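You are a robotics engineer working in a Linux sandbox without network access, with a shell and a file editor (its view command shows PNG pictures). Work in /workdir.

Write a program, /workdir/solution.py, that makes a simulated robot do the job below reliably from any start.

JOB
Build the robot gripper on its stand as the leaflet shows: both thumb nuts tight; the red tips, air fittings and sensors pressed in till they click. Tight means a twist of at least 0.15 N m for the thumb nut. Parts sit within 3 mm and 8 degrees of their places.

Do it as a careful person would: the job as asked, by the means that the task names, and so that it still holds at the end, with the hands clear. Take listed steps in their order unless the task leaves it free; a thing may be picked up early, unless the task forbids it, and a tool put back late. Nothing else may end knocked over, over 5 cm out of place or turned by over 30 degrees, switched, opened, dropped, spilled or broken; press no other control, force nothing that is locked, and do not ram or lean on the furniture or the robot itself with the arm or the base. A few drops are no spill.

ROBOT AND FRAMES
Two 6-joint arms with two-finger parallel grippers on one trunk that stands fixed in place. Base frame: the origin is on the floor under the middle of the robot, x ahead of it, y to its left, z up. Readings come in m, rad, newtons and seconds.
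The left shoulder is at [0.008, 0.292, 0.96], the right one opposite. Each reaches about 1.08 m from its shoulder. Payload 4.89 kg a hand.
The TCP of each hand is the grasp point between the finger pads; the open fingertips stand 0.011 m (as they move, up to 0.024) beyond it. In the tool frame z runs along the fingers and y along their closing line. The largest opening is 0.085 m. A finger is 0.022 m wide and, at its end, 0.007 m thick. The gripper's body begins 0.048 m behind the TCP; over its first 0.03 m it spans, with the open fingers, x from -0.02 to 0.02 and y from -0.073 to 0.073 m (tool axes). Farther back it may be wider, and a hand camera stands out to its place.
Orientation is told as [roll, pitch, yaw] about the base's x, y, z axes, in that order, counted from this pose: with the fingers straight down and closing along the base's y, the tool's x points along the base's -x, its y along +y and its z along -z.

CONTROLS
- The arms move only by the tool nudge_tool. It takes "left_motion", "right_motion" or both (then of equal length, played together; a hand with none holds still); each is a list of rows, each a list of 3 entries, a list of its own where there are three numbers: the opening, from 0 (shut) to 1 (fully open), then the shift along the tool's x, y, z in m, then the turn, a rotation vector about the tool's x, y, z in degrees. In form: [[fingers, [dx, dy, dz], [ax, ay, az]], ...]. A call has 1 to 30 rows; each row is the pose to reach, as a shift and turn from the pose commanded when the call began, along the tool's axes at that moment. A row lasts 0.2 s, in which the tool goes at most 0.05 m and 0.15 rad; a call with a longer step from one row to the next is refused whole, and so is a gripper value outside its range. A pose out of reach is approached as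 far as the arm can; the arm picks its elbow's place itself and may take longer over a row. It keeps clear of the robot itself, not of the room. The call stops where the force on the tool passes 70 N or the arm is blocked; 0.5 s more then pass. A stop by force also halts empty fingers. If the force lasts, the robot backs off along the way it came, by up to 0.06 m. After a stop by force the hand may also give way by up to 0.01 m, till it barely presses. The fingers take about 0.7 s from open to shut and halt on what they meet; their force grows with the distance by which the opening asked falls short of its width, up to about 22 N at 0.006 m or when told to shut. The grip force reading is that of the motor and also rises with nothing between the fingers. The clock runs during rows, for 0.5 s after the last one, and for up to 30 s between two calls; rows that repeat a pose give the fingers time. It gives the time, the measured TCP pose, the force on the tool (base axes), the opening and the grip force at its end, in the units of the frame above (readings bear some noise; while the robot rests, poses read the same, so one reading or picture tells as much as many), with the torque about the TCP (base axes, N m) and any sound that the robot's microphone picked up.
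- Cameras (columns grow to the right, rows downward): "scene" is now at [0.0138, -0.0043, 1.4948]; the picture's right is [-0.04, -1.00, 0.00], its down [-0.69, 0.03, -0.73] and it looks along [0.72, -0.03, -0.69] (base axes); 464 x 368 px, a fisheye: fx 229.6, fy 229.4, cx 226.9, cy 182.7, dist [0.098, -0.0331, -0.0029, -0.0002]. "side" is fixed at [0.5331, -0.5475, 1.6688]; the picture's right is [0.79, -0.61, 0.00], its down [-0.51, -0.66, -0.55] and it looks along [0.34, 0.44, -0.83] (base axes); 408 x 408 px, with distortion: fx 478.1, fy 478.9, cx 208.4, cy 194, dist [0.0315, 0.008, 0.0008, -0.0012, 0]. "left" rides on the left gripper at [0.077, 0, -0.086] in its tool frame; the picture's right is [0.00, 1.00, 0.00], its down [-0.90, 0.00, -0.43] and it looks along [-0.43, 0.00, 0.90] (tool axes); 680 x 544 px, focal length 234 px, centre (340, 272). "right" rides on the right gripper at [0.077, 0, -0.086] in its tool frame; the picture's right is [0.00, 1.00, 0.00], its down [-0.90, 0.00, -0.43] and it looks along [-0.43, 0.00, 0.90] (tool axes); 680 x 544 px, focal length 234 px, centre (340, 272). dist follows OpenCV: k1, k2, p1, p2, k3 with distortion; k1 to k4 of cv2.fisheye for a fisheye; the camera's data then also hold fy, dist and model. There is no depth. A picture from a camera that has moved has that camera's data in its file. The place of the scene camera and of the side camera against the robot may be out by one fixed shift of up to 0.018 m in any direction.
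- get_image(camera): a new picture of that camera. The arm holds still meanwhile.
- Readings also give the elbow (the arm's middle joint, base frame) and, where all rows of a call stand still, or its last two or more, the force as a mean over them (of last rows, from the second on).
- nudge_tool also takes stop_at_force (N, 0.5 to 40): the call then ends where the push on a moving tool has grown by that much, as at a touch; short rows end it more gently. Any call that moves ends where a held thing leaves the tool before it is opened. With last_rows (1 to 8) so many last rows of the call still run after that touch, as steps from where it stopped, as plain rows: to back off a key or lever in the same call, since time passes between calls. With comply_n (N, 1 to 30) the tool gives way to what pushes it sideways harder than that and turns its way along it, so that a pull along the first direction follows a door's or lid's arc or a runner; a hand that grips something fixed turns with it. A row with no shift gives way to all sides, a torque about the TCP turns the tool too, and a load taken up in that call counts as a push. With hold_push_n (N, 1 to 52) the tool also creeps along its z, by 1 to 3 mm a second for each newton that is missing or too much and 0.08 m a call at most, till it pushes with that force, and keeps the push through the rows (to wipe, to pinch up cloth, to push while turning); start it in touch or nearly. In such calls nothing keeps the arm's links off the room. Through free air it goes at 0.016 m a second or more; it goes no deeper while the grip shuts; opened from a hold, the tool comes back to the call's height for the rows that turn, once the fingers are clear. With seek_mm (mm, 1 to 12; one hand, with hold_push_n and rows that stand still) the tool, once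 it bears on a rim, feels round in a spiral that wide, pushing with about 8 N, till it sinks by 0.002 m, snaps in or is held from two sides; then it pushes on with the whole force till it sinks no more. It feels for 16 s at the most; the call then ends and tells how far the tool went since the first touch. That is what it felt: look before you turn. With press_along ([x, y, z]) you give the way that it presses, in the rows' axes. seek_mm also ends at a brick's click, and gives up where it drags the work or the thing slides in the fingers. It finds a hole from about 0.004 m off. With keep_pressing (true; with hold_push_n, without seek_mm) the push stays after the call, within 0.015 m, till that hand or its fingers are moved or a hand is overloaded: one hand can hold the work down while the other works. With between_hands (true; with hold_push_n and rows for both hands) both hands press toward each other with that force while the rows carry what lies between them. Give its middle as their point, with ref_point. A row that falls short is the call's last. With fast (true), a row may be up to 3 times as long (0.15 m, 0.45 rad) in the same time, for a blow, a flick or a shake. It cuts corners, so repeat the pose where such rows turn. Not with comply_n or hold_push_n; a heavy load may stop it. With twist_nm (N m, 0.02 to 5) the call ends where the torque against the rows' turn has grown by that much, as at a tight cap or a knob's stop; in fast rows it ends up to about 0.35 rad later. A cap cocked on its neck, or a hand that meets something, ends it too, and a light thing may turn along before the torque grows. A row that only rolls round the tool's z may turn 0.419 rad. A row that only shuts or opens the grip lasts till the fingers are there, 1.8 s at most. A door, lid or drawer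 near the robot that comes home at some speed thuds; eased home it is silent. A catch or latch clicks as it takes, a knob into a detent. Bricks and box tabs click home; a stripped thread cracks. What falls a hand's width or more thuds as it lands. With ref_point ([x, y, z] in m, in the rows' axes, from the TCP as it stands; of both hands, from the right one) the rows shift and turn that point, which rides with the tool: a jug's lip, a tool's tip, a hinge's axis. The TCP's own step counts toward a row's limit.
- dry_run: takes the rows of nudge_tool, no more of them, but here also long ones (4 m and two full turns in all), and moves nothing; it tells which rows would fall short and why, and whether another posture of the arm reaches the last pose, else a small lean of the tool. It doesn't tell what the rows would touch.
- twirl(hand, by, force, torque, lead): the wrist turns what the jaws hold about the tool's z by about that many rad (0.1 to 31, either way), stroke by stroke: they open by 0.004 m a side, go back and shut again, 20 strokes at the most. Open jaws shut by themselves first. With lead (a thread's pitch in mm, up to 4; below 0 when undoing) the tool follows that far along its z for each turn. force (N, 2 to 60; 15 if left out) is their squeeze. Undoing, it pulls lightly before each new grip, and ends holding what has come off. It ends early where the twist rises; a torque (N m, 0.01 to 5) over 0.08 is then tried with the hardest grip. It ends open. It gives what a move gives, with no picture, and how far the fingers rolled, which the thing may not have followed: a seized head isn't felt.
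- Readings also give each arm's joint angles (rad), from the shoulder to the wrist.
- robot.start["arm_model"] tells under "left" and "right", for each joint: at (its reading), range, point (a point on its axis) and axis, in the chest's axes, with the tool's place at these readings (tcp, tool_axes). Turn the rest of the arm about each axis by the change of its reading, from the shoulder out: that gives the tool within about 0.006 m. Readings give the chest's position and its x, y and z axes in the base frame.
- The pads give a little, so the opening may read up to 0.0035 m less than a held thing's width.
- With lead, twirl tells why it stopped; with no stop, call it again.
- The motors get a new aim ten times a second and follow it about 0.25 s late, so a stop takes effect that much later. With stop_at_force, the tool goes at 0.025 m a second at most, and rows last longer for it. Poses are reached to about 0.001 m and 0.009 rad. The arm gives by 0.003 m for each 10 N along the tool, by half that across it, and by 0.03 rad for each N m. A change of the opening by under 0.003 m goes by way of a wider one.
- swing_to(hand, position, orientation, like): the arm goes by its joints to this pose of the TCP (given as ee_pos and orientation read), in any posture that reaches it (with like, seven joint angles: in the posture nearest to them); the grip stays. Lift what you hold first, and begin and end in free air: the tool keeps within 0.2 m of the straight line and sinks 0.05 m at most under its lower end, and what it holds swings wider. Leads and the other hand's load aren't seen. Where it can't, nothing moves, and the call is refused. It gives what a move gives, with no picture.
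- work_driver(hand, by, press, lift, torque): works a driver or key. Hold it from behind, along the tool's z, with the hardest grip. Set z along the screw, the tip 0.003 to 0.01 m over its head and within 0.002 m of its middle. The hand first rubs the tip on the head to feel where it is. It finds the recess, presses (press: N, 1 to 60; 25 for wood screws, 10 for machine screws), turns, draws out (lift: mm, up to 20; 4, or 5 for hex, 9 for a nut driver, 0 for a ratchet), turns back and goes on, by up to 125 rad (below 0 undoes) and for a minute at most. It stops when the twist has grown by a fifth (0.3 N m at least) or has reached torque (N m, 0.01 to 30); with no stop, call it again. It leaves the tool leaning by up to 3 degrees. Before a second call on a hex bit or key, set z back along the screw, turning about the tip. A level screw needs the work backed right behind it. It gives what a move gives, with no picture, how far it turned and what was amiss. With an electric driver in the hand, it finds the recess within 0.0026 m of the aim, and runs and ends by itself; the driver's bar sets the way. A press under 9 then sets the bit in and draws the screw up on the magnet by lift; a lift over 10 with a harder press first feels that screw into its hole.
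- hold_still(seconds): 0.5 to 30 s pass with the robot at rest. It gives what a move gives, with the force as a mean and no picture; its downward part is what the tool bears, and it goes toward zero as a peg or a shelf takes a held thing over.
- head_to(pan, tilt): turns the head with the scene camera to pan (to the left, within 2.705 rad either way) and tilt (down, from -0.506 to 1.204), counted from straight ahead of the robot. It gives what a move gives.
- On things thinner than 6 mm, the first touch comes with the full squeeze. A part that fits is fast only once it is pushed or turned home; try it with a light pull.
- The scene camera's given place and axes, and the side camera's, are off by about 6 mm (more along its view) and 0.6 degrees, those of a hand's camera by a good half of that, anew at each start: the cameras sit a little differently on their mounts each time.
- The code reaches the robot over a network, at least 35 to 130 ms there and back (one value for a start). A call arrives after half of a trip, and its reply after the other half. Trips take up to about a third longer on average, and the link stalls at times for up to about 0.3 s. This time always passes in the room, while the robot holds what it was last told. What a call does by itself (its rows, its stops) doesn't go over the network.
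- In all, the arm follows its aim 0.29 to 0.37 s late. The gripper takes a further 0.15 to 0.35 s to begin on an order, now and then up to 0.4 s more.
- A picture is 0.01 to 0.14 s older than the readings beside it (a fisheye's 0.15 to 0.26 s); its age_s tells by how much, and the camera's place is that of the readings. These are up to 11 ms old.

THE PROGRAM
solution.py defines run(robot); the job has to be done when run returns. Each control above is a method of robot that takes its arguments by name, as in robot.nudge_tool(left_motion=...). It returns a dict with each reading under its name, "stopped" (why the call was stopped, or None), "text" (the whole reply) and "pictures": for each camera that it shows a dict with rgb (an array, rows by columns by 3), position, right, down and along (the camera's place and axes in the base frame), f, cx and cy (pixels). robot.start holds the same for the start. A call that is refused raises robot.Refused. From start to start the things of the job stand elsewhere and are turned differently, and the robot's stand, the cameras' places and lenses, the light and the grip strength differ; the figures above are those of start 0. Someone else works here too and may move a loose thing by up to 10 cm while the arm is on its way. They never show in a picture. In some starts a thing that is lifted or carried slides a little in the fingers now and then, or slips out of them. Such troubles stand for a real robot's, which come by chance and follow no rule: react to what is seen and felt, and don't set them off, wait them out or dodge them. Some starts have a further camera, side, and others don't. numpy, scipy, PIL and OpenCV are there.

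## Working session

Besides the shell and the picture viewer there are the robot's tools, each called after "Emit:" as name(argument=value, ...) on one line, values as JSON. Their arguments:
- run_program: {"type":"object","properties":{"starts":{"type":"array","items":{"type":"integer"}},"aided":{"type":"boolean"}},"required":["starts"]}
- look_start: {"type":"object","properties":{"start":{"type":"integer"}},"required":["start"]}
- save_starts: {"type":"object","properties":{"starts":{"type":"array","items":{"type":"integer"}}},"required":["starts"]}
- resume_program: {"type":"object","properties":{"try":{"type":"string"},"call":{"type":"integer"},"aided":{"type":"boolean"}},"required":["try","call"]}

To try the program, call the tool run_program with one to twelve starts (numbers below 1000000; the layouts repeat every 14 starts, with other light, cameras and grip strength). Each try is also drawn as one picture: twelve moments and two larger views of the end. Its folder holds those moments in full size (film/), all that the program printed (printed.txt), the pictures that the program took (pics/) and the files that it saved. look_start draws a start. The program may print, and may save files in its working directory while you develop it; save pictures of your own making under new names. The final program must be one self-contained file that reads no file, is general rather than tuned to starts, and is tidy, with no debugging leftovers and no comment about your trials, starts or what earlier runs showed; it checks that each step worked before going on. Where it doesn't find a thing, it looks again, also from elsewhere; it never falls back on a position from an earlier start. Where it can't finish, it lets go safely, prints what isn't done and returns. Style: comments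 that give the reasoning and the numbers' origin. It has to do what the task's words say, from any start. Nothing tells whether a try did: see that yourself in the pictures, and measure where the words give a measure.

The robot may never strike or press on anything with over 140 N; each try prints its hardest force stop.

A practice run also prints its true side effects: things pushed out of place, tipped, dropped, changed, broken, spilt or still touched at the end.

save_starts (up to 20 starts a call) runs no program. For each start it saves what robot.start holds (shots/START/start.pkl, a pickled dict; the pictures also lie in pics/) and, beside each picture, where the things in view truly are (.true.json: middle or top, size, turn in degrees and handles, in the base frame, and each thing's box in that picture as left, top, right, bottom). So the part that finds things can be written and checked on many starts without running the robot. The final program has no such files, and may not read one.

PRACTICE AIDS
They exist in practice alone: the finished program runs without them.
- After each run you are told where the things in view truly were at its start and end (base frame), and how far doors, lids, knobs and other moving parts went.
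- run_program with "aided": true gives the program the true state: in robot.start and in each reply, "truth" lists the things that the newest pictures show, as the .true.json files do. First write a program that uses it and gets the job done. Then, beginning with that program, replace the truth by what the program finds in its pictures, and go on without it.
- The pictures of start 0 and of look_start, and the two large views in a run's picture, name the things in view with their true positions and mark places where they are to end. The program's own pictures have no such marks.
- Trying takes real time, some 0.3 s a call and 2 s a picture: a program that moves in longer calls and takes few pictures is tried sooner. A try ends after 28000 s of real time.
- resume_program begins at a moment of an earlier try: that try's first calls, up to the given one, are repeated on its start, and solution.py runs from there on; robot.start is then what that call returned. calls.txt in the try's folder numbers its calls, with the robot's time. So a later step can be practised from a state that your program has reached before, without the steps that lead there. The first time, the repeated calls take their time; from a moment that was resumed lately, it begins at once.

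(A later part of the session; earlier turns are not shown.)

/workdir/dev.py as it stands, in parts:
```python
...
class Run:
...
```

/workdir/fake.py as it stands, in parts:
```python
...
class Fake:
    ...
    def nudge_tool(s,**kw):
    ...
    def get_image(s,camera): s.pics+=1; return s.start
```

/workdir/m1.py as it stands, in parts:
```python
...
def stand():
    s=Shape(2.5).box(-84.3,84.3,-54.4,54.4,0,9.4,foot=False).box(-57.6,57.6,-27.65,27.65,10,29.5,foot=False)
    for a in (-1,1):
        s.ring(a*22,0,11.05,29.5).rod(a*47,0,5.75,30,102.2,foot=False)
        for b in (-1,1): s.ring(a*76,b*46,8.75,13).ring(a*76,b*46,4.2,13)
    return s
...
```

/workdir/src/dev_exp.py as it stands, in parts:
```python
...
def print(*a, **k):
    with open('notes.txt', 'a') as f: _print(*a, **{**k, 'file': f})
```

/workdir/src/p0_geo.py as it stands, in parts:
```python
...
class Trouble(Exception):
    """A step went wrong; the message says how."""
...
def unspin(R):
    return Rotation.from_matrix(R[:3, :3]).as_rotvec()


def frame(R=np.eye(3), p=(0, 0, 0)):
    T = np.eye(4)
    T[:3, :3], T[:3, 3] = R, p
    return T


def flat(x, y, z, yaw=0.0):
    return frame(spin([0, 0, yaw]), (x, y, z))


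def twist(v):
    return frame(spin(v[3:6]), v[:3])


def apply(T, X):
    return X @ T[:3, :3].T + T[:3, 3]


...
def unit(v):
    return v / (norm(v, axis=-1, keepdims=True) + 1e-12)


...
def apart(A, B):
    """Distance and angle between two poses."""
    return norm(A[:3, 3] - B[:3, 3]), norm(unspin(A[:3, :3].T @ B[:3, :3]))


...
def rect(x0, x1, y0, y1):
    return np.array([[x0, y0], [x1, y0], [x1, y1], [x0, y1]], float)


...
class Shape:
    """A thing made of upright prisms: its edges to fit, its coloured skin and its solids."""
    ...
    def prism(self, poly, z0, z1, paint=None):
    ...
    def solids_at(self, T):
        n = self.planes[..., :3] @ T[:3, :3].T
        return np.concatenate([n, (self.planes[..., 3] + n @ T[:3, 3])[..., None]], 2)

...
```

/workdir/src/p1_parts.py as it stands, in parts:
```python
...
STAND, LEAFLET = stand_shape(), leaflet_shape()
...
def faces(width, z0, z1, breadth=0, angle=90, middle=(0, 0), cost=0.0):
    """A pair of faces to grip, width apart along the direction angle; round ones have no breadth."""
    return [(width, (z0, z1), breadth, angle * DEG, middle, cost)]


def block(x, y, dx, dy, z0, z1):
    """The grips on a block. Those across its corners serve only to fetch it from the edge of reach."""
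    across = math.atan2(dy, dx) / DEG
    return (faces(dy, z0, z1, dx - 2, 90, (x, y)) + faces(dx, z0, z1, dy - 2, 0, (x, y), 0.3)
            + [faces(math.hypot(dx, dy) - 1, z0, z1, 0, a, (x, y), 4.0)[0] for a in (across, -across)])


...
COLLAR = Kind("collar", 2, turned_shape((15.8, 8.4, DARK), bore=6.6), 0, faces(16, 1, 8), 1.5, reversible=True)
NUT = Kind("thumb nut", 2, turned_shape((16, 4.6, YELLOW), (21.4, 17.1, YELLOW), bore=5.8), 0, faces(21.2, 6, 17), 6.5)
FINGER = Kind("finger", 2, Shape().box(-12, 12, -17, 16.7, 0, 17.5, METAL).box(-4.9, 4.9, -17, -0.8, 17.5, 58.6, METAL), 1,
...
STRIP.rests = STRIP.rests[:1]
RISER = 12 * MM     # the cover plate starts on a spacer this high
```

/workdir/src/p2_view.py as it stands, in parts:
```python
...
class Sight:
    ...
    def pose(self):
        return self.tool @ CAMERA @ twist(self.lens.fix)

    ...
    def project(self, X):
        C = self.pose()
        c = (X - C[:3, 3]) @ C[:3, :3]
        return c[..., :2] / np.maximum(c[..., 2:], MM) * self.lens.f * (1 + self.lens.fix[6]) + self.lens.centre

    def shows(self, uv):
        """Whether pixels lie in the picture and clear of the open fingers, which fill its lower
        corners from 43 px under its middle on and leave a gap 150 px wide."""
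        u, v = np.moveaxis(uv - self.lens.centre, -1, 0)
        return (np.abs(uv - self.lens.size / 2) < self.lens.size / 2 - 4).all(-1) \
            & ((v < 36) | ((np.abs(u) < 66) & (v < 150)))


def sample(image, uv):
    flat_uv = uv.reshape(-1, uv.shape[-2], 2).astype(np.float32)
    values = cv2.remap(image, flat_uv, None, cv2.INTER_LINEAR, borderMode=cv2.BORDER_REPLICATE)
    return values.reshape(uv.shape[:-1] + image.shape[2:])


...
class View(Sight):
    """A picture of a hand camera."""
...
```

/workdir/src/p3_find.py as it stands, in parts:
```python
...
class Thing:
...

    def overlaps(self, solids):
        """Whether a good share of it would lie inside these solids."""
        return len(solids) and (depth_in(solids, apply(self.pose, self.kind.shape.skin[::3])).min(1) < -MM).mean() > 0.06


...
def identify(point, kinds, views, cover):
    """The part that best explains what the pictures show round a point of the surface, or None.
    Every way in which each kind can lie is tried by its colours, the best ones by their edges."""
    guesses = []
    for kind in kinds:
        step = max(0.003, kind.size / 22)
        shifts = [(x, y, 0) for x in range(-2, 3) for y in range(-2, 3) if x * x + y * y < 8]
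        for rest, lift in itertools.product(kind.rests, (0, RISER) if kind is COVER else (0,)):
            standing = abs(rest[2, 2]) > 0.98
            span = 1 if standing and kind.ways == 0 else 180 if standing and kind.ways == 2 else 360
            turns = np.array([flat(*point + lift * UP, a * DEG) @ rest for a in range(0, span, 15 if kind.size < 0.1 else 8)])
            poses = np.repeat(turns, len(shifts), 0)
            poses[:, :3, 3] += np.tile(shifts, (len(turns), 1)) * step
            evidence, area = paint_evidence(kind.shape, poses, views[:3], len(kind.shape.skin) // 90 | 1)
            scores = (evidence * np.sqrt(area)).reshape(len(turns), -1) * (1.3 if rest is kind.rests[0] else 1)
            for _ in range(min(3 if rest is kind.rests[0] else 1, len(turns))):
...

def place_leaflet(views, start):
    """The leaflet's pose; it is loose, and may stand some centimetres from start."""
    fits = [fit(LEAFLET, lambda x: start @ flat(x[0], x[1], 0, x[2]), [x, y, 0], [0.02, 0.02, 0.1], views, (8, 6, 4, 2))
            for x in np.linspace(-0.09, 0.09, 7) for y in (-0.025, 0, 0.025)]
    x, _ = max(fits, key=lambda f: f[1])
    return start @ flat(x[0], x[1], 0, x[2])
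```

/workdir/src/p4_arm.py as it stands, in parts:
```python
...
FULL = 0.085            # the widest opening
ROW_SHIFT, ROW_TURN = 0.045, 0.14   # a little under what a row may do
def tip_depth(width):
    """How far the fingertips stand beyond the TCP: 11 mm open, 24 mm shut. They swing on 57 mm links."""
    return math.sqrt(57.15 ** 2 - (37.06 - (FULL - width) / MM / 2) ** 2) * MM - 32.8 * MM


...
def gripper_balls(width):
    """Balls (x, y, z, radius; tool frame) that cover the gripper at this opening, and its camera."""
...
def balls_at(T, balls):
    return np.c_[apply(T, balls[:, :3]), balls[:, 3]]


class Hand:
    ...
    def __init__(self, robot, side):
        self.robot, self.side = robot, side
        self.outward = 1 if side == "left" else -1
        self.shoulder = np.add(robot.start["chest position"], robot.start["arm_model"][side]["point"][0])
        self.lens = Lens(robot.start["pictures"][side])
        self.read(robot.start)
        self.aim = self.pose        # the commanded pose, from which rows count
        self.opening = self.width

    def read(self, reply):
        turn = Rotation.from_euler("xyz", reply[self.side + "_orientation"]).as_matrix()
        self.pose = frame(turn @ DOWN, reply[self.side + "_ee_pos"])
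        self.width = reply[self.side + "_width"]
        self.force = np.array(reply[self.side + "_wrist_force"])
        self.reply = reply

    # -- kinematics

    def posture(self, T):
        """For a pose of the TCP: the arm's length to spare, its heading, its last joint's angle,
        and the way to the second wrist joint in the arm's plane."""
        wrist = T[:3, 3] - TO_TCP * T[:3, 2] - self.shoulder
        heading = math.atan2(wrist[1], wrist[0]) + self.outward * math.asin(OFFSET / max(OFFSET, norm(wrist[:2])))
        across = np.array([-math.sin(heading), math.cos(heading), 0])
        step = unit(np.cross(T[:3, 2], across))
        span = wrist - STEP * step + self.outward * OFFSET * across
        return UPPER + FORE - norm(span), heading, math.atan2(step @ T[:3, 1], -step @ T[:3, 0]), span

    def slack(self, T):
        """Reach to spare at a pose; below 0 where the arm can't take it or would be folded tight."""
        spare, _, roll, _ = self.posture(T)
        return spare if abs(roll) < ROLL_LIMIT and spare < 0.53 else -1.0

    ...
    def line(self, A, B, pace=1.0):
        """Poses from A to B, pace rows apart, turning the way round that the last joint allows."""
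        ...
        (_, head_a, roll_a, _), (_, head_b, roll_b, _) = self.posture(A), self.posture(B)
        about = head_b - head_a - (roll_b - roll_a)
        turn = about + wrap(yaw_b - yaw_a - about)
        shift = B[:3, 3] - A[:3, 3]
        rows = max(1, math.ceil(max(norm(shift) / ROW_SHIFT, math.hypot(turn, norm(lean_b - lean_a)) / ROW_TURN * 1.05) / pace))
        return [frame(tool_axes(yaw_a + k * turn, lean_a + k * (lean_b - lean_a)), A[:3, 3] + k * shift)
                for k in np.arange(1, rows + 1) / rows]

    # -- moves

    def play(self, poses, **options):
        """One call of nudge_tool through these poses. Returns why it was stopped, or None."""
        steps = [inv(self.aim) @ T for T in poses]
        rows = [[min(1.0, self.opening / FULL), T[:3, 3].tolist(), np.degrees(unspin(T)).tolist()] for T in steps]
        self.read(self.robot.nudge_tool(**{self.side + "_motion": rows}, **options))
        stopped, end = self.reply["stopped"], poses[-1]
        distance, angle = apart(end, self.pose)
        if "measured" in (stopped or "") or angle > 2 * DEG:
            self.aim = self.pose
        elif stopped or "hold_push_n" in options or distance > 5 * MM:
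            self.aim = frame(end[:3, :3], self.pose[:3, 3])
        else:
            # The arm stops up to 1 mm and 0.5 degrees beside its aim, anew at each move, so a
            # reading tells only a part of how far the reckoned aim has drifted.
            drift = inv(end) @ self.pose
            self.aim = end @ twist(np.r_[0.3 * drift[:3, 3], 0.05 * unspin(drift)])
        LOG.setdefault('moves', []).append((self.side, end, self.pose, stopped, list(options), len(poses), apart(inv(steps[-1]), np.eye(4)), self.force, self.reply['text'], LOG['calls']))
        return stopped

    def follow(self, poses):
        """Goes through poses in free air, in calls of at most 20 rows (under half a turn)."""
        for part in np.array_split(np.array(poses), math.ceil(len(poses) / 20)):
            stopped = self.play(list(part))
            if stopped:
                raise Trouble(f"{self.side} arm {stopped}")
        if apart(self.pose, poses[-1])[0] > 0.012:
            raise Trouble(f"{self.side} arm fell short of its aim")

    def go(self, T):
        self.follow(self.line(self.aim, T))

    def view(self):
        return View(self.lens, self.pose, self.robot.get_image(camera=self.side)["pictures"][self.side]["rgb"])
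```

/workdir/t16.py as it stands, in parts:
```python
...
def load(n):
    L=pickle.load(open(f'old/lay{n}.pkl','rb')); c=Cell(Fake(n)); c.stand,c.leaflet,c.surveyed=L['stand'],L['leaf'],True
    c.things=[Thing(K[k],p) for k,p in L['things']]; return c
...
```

```bash
cd /workdir && cp -r src old/src_ctx3 && python3 - <<'E'
import re
s=open('src/p4_arm.py').read()
s=s.replace('''        self.read(robot.start)
        self.aim = self.pose        # the commanded pose, from which rows count
        self.opening = self.width
''','''        self.load = self.hold = None    # the part in the fingers, and its pose in the tool's frame
        self.read(robot.start)
        self.resync(self.pose, 0.3 * MM, 0.05 * DEG)
        self.opening = self.width
''')
s=s.replace('''        self.reply = reply

''','''        self.reply = reply
        if self.load:
            self.load.pose = self.pose @ self.hold

    def balls(self):
        """Balls that cover the gripper and its load."""
        if self.load:
            return np.vstack([gripper_balls(self.width), balls_at(self.hold, self.load.kind.balls)])
        return gripper_balls(self.opening)

    def finger_solids(self):
        """The two fingers, which hide a part of what they hold."""
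        half, tip, fingers = self.width / MM / 2 + 0.3, tip_depth(self.width) / MM, Shape()
        for a in (-1, 1):
            fingers.prism(rect(-12, 12, *sorted((a * half, a * (half + 16)))), tip - 70, tip + 0.5)
        return fingers.solids_at(self.pose)

''')
i=s.index('    # -- moves')
s=s[:i]+'''    # -- moves

    def resync(self, aim, shift, turn):
        """Starts anew to reckon the commanded pose, from which rows count, and how unsure it is."""
        self.aim, self.doubt = aim, np.diag([shift ** 2] * 3 + [turn ** 2] * 3)

    def track(self, end, slow):
        """A Kalman filter for the commanded pose. The arm rests about 0.6 mm beside it after a slow
        move and 1.4 mm after a quick one; its error of angle changes only in long moves."""
        step, drift = inv(self.aim) @ end, inv(end) @ self.pose
        R, way = step[:3, :3].T, norm(step[:3, 3]) + 0.2 * norm(unspin(step))
        A = np.block([[R, -R @ np.cross(np.eye(3), step[:3, 3])], [0 * R, R]])
        P = A @ self.doubt @ A.T + np.diag([0.25 * MM] * 3 + [0.01 * DEG] * 3) ** 2
        noise = np.diag([(0.6 if slow or way < 0.015 else 1.4) * MM] * 3 + [(0.25 if way > 0.1 else 1) * DEG] * 3) ** 2
        gain = P @ inv(P + noise)
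        self.aim, self.doubt = end @ twist(gain @ np.r_[drift[:3, 3], unspin(drift)]), P - gain @ P

    def play(self, poses, **options):
        """One call of nudge_tool through these poses. Returns why it was stopped, or None."""
        steps = [inv(self.aim) @ T for T in poses]
        rows = [[min(1.0, self.opening / FULL), T[:3, 3].tolist(), np.degrees(unspin(T)).tolist()] for T in steps]
        self.read(self.robot.nudge_tool(**{self.side + "_motion": rows}, **options))
        stopped, end = self.reply["stopped"], poses[-1]
        distance, angle = apart(end, self.pose)
        if "now the measured" in (stopped or "") or (stopped and apart(self.aim, end)[1] > DEG) or angle > 2.5 * DEG:
            self.resync(self.pose, MM, 0.2 * DEG)
        elif "hold_push_n" in options:      # it leaves the commanded pose about 0.55 mm deeper for each newton
            deeper = min(0.0, -self.force[2]) * 0.55 * MM * UP
            self.resync(frame(end[:3, :3], self.pose[:3, 3] + deeper), 2 * MM, 0.15 * DEG)
        elif stopped or distance > 8 * MM and any(sum(apart(T, np.eye(4))) > 1e-6 for T in steps):
            self.resync(frame(end[:3, :3], self.pose[:3, 3]), 1.5 * MM, 0.15 * DEG)
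        elif any(sum(apart(T, np.eye(4))) > 1e-6 for T in steps):
            self.track(end, "stop_at_force" in options)
        LOG.setdefault('moves', []).append((self.side, end, self.pose, stopped, list(options), len(poses), apart(inv(steps[-1]), np.eye(4)), self.force, self.reply['text'], LOG['calls']))
        if self.load and ("left the tool" in (stopped or "") or self.width < self.opening + 1.5 * MM):
            name, self.load = self.load.kind.name, None
            raise Trouble(f"the {name} slipped out of the fingers")
        return stopped

    def follow(self, poses):
        """Goes through poses in free air, in calls of at most 20 rows (under half a turn)."""
        while poses:
            part = poses[:math.ceil(len(poses) / math.ceil(len(poses) / 20))]
            distance, angle = apart(self.aim, part[0])
            if distance > 0.049 or angle > 0.148:
                part = self.line(self.aim, part[0])[:20]
            else:
                poses = poses[len(part):]
            stopped = self.play(part)
            if stopped or apart(self.pose, part[-1])[0] > 0.015:
                raise Trouble(f"the {self.side} arm {stopped or 'fell short of its aim'}")

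    def go(self, T):
        self.follow(self.line(self.aim, T))

    def ease(self, T, row, force):
        """Straight to T in rows of this length, but only till a touch. Returns whether there was one."""
        poses = self.line(self.aim, T, row / ROW_SHIFT)
        return any(self.play(poses[i:i + 30], stop_at_force=force) for i in range(0, len(poses), 30))

    def home_in(self, T):
        """Takes out what the arm missed of T; short slow moves end nearer to their aim."""
        for _ in range(3):
            if apart(self.pose, T)[0] < 0.9 * MM or self.play([T, T], stop_at_force=6):
                break

    def push(self, force, distance, direction, **options):
        """Presses on for as long as this distance takes at 16 mm a second, and a second more."""
        rows = int(np.clip(distance / (3 * MM), 0, 25)) + 5
        self.play([self.aim] * rows, hold_push_n=force, press_along=(direction @ self.aim[:3, :3]).tolist(), **options)

    def set_opening(self, opening):
        self.opening = opening
        self.play([self.aim])

    def twirl(self, **options):
        """One call of twirl, which ends with open fingers. Returns why it was stopped, or None."""
        self.load = None
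        self.read(self.robot.twirl(hand=self.side, **options))
        self.resync(self.pose, 2 * MM, 0.4 * DEG)
        self.opening = self.width
        return self.reply["stopped"]

    def view(self):
        return View(self.lens, self.pose, self.robot.get_image(camera=self.side)["pictures"][self.side]["rgb"])


'''
open('src/p4_arm.py','w').write(s)
E
python3 - <<'E'
from dev import *
r=Run('014_start7')
for m in r.log['moves']:
    if m[9] in (346,362): print(m[8][-420:]); print('--')
E
grep -n "twirl" runs/014_start7/calls.txt | head -3; sed -n 245,252p runs/014_start7/calls.txt | cut -c1-250
```

```text
force: [0.12, -0.78, 0.84]
right_wrist_torque: [0.06, 0.05, 0.03]
right_width: 0.0134
right_grip_force: 23.5
right_joint angles: [0.548, 0.85, 0.0, 1.147, 2.0, 1.569, -0.241]
right_elbow: [0.3286, -0.248, 1.241]
right joints allow a turn about the tool's z of: [3.142, -2.793]
chest position: [0.0001, -0.0, 0.96]
chest axes: [[1.0, 0.0, 0.0], [0.0, 1.0, 0.0], [0.0, 0.0, 1.0]]
head pan, tilt: [0.058, 0.859]
heard: snap
--
2, -0.3686, 1.3706]
left joints allow a turn about the tool's z of: [3.84, -2.094]
the left tool went since the first touch: [-0.0004, 0.0003, -0.0007]
chest position: [0.0001, -0.0, 0.96]
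chest axes: [[1.0, 0.0, 0.0], [0.0, 1.0, 0.0], [0.0, 0.0, 1.0]]
head pan, tilt: [0.058, 0.859]
heard: snap
stopped in row 3 (left hand): it sank and bears again, or is held from two sides; the commanded pose is now the measured one
--
247:247 579.7 s twirl
248:248 640.7 s twirl
249:249 676.6 s twirl
245 513.0 s nudge_tool
246 515.2 s nudge_tool
247 579.7 s twirl
248 640.7 s twirl
249 676.6 s twirl
250 678.1 s nudge_tool
251 679.0 s nudge_tool
252 681.3 s nudge_tool
```

```bash
cd /workdir && python3 - <<'E'
s=open('src/p4_arm.py').read()
old=s[s.index('        stopped, end = self.reply["stopped"], poses[-1]'):s.index("        LOG.setdefault('moves'")]
new='''        stopped, end = self.reply["stopped"], poses[-1]
        (distance, angle), turning = apart(end, self.pose), apart(end, self.aim)[1] > DEG
        moving = any(sum(apart(T, self.aim)) > 1e-6 for T in poses)
        if "now the measured" in (stopped or "") or (stopped and turning) or angle > 2.5 * DEG:
            self.resync(self.pose, MM, 0.2 * DEG)
        elif "hold_push_n" in options:      # it leaves the commanded pose about 0.55 mm deeper for each newton
            self.resync(frame(end[:3, :3], self.pose[:3, 3] - max(0, self.force[2]) * 0.55 * MM * UP), 2 * MM, 0.15 * DEG)
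        elif stopped or (moving and distance > 8 * MM):
            self.resync(frame(end[:3, :3], self.pose[:3, 3]), 1.5 * MM, 0.15 * DEG)
        elif moving:
            self.track(end, "stop_at_force" in options)
'''
s=s.replace(old,new); open('src/p4_arm.py','w').write(s)

s=open('src/p1_parts.py').read()
s=s.replace('''RISER = 12 * MM     # the cover plate starts on a spacer this high
''','''RISE = 12 * MM      # the cover plate starts on a rest this high
RISER = Shape().box(-49, 49, -11, 11, 0, 2).box(-42, -34, -21, 21, 0, 12).box(34, 42, -21, 21, 0, 12)
''')
s=s.replace('faces(21.2, 6, 17), 6.5)','faces(21.2, 6, 17), 8.5)')
open('src/p1_parts.py','w').write(s)

s=open('src/p3_find.py').read()
s=s.replace('(0, RISER) if','(0, RISE) if')
s=s.replace('''    def overlaps(self''','''    def refit(self, views, cover, shifts, turns):
        """Fits its whole pose, which may be out by these shifts (mm) and turns (degrees) in its own axes."""
        start = self.pose
        x, self.match = fit(self.kind.shape, lambda x: start @ twist(x), np.zeros(6),
                            np.r_[np.multiply(shifts, MM), np.multiply(turns, DEG)], views, (6, 4, 3, 2, 2), cover)
        self.dbg = (self.match, x[:3] / MM, x[3:] / DEG)
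        if self.match > 0.45:
            self.pose = start @ twist(x)
        return self.match > 0.45

    def overlaps(self''')
old=s[s.index('def place_leaflet'):]
new='''def place_leaflet(views, start):
    """The leaflet's pose; it is loose, and may stand some centimetres from start. The second, finer
    round tells its rim from the frame that is printed 9 mm inside it."""
    best = np.zeros(3)
    for xs, ys, reaches in ((np.linspace(-90, 90, 7), (-25, 0, 25), (8, 6, 4, 2)), ((-9, 0, 9), (-9, 0, 9), (3, 2, 2))):
        best, _ = max((fit(LEAFLET, lambda x: start @ flat(x[0], x[1], 0, x[2]), best + [x * MM, y * MM, 0],
                           [0.02, 0.02, 0.1], views, reaches) for x in xs for y in ys), key=lambda f: f[1])
    return start @ flat(best[0], best[1], 0, best[2])


'''
s=s.replace(old,new); open('src/p3_find.py','w').write(s)
E
cat > t27.py <<'E'
from dev import *
for name in ['014_start10','009_start10','009_start7','014_start7','014_start3','010_start5','009_start8']:
    r=Run(name); V=[r[i] for i in range(24)]; t=time.time()
    for vs in (V[:2],V[:2]+V[2::4],V):
        L=place_leaflet(vs,r.stand@flat(0,.124,0)); print(name,(apply(inv(r.stand),L[:3,3])*1e3).round(1),round(unspin(inv(r.stand)@L)[2]/DEG,1),round(fit(LEAFLET,lambda x:L@flat(x[0],x[1],0,x[2]),[0,0,0],[1e-4]*3,V,(2,))[1],2),end=' | ')
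    print(round(time.time()-t))
E
python3 t27.py
```

```text
014_start10 [ 47.2 119.1   0. ] 2.2 0.41 | 014_start10 [ 47.2 115.    0. ] 2.2 0.64 | 014_start10 [-80.6 110.1   0. ] 2.3 0.46 | 6
009_start10 [ 47.7 118.2   0. ] 2.3 0.34 | 009_start10 [ 44.1 114.    0. ] 0.6 0.42 | 009_start10 [-80.6 110.2   0. ] 2.2 0.49 | 6
009_start7 [  0.5 125.8   0. ] 0.0 0.46 | 009_start7 [  0.6 123.9   0. ] 0.1 0.67 | 009_start7 [ -0.1 124.    0. ] 0.0 0.68 | 6
014_start7 [  0.5 126.3   0. ] 0.0 0.41 | 014_start7 [  0.4 123.9   0. ] 0.0 0.63 | 014_start7 [  0.  123.9   0. ] 0.1 0.64 | 6
014_start3 [ -0.3 124.5   0. ] 0.3 0.67 | 014_start3 [  0.1 123.7   0. ] 0.2 0.68 | 014_start3 [ -0.2 124.2   0. ] 0.1 0.7 | 5
010_start5 [ 22.5 119.8   0. ] -0.8 0.57 | 010_start5 [ 22.3 119.1   0. ] -0.7 0.64 | 010_start5 [-83.1 119.7   0. ] -0.6 0.5 | 5
009_start8 [  1.7 129.    0. ] -0.2 0.59 | 009_start8 [  1.9 126.6   0. ] -0.1 0.67 | 009_start8 [  1.7 127.5   0. ] -0.3 0.7 | 5
```

```bash
cd /workdir && python3 - <<'E'
s=open('src/p3_find.py').read()
old=s[s.index('def place_leaflet'):]
new='''def place_leaflet(views, start):
    """The leaflet's pose; it is loose, and may stand some centimetres from start. Its rim is where
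    white, which holds more blue than table or wall, begins: printed lines have white on both sides."""
    rim, along = LEAFLET.points[::2], LEAFLET.tangents[::2]
    inward = LEAFLET.points.mean(0) - rim
    inward = unit(inward - along * (inward * along).sum(1, keepdims=True))
    blues = [np.log(view.rgb[..., 2].astype(np.float32) + 8) for view in views]

    def contrast(poses):
        total = 0
        for view, blue in zip(views, blues):
            inner, outer = (view.project(P @ poses[:, :3, :3].transpose(0, 2, 1) + poses[:, None, :3, 3])
                            for P in (rim + 4 * MM * inward, rim - 4 * MM * inward))
            total += (np.clip(sample(blue, inner) - sample(blue, outer), -0.15, 0.15) * view.shows(outer)).sum(1)
        return total

    for ranges in (((102, 6), (36, 4), (7.5, 1.5)), ((6, 2), (4, 1), (1.5, 0.5))):     # mm, mm, degrees: span and step
        poses = np.array([start @ flat(x * MM, y * MM, 0, a * DEG)
                          for x, y, a in itertools.product(*(np.arange(-span, span + 0.1, step) for span, step in ranges))])
        start = poses[contrast(poses).argmax()]
    x, _ = fit(LEAFLET, lambda x: start @ flat(x[0], x[1], 0, x[2]), np.zeros(3), [0.002, 0.002, 0.01], views, (3, 2))
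    return start @ flat(x[0], x[1], 0, x[2])


'''
s=s.replace(old,new); open('src/p3_find.py','w').write(s)
E
sed -i "s/for name in .*/for name in ['014_start10','009_start10','009_start7','014_start3','010_start5','009_start8','009_start0','010_start1','010_start2','010_start6','010_start9','010_start11','010_start13']:/; s/print(name,/print(name[4:],/" t27.py; python3 t27.py
```

```text
start10 [ 47.1 118.1   0. ] 2.1 0.37 | start10 [ 47.4 115.    0. ] 2.2 0.63 | start10 [ 46.9 115.1   0. ] 2.2 0.64 | 8
start10 [ 47.5 116.5   0. ] 2.0 0.52 | start10 [ 48.2 114.9   0. ] 2.1 0.63 | start10 [ 47.3 115.    0. ] 2.2 0.65 | 7
start7 [  0.5 125.6   0. ] 0.1 0.49 | start7 [  0.6 124.    0. ] 0.1 0.67 | start7 [ -0.1 123.9   0. ] 0.0 0.68 | 7
start3 [ -0.2 124.4   0. ] 0.4 0.65 | start3 [  0.  123.6   0. ] 0.1 0.68 | start3 [ -0.2 124.1   0. ] 0.0 0.7 | 7
start5 [ 22.3 119.4   0. ] -1.0 0.58 | start5 [ 22.2 119.    0. ] -0.7 0.64 | start5 [ 22.8 118.6   0. ] -0.5 0.66 | 7
start8 [  1.7 129.2   0. ] -0.2 0.57 | start8 [  1.9 126.7   0. ] -0.1 0.67 | start8 [  1.7 127.5   0. ] -0.3 0.7 | 8
start0 [  0.8 125.3   0. ] 0.4 0.58 | start0 [  0.1 123.9   0. ] 0.0 0.67 | start0 [  0.2 124.2   0. ] 0.0 0.67 | 8
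start1 [ -7.  111.3   0. ] -0.6 0.59 | start1 [ -6.7 110.1   0. ] -0.3 0.66 | start1 [ -6.6 110.1   0. ] -0.2 0.66 | 7
start2 [  0.3 125.3   0. ] 0.2 0.52 | start2 [  0.3 124.1   0. ] -0.2 0.61 | start2 [  0.3 124.1   0. ] -0.3 0.61 | 7
start6 [  0.4 126.    0. ] 0.2 0.51 | start6 [  0.2 123.9   0. ] 0.1 0.69 | start6 [  0.3 124.    0. ] 0.0 0.69 | 7
start9 [  0.2 124.6   0. ] 0.4 0.57 | start9 [ -0.2 124.6   0. ] -0.2 0.64 | start9 [ -0.2 124.4   0. ] -0.1 0.64 | 6
start11 [ -0.5 124.6   0. ] 0.0 0.67 | start11 [  0.  123.7   0. ] 0.1 0.69 | start11 [ -0.2 124.    0. ] 0.0 0.69 | 6
start13 [ -9.7 125.7   0. ] -0.6 0.52 | start13 [ -9.9 124.1   0. ] -0.7 0.71 | start13 [ -9.6 124.1   0. ] -0.6 0.72 | 6
```

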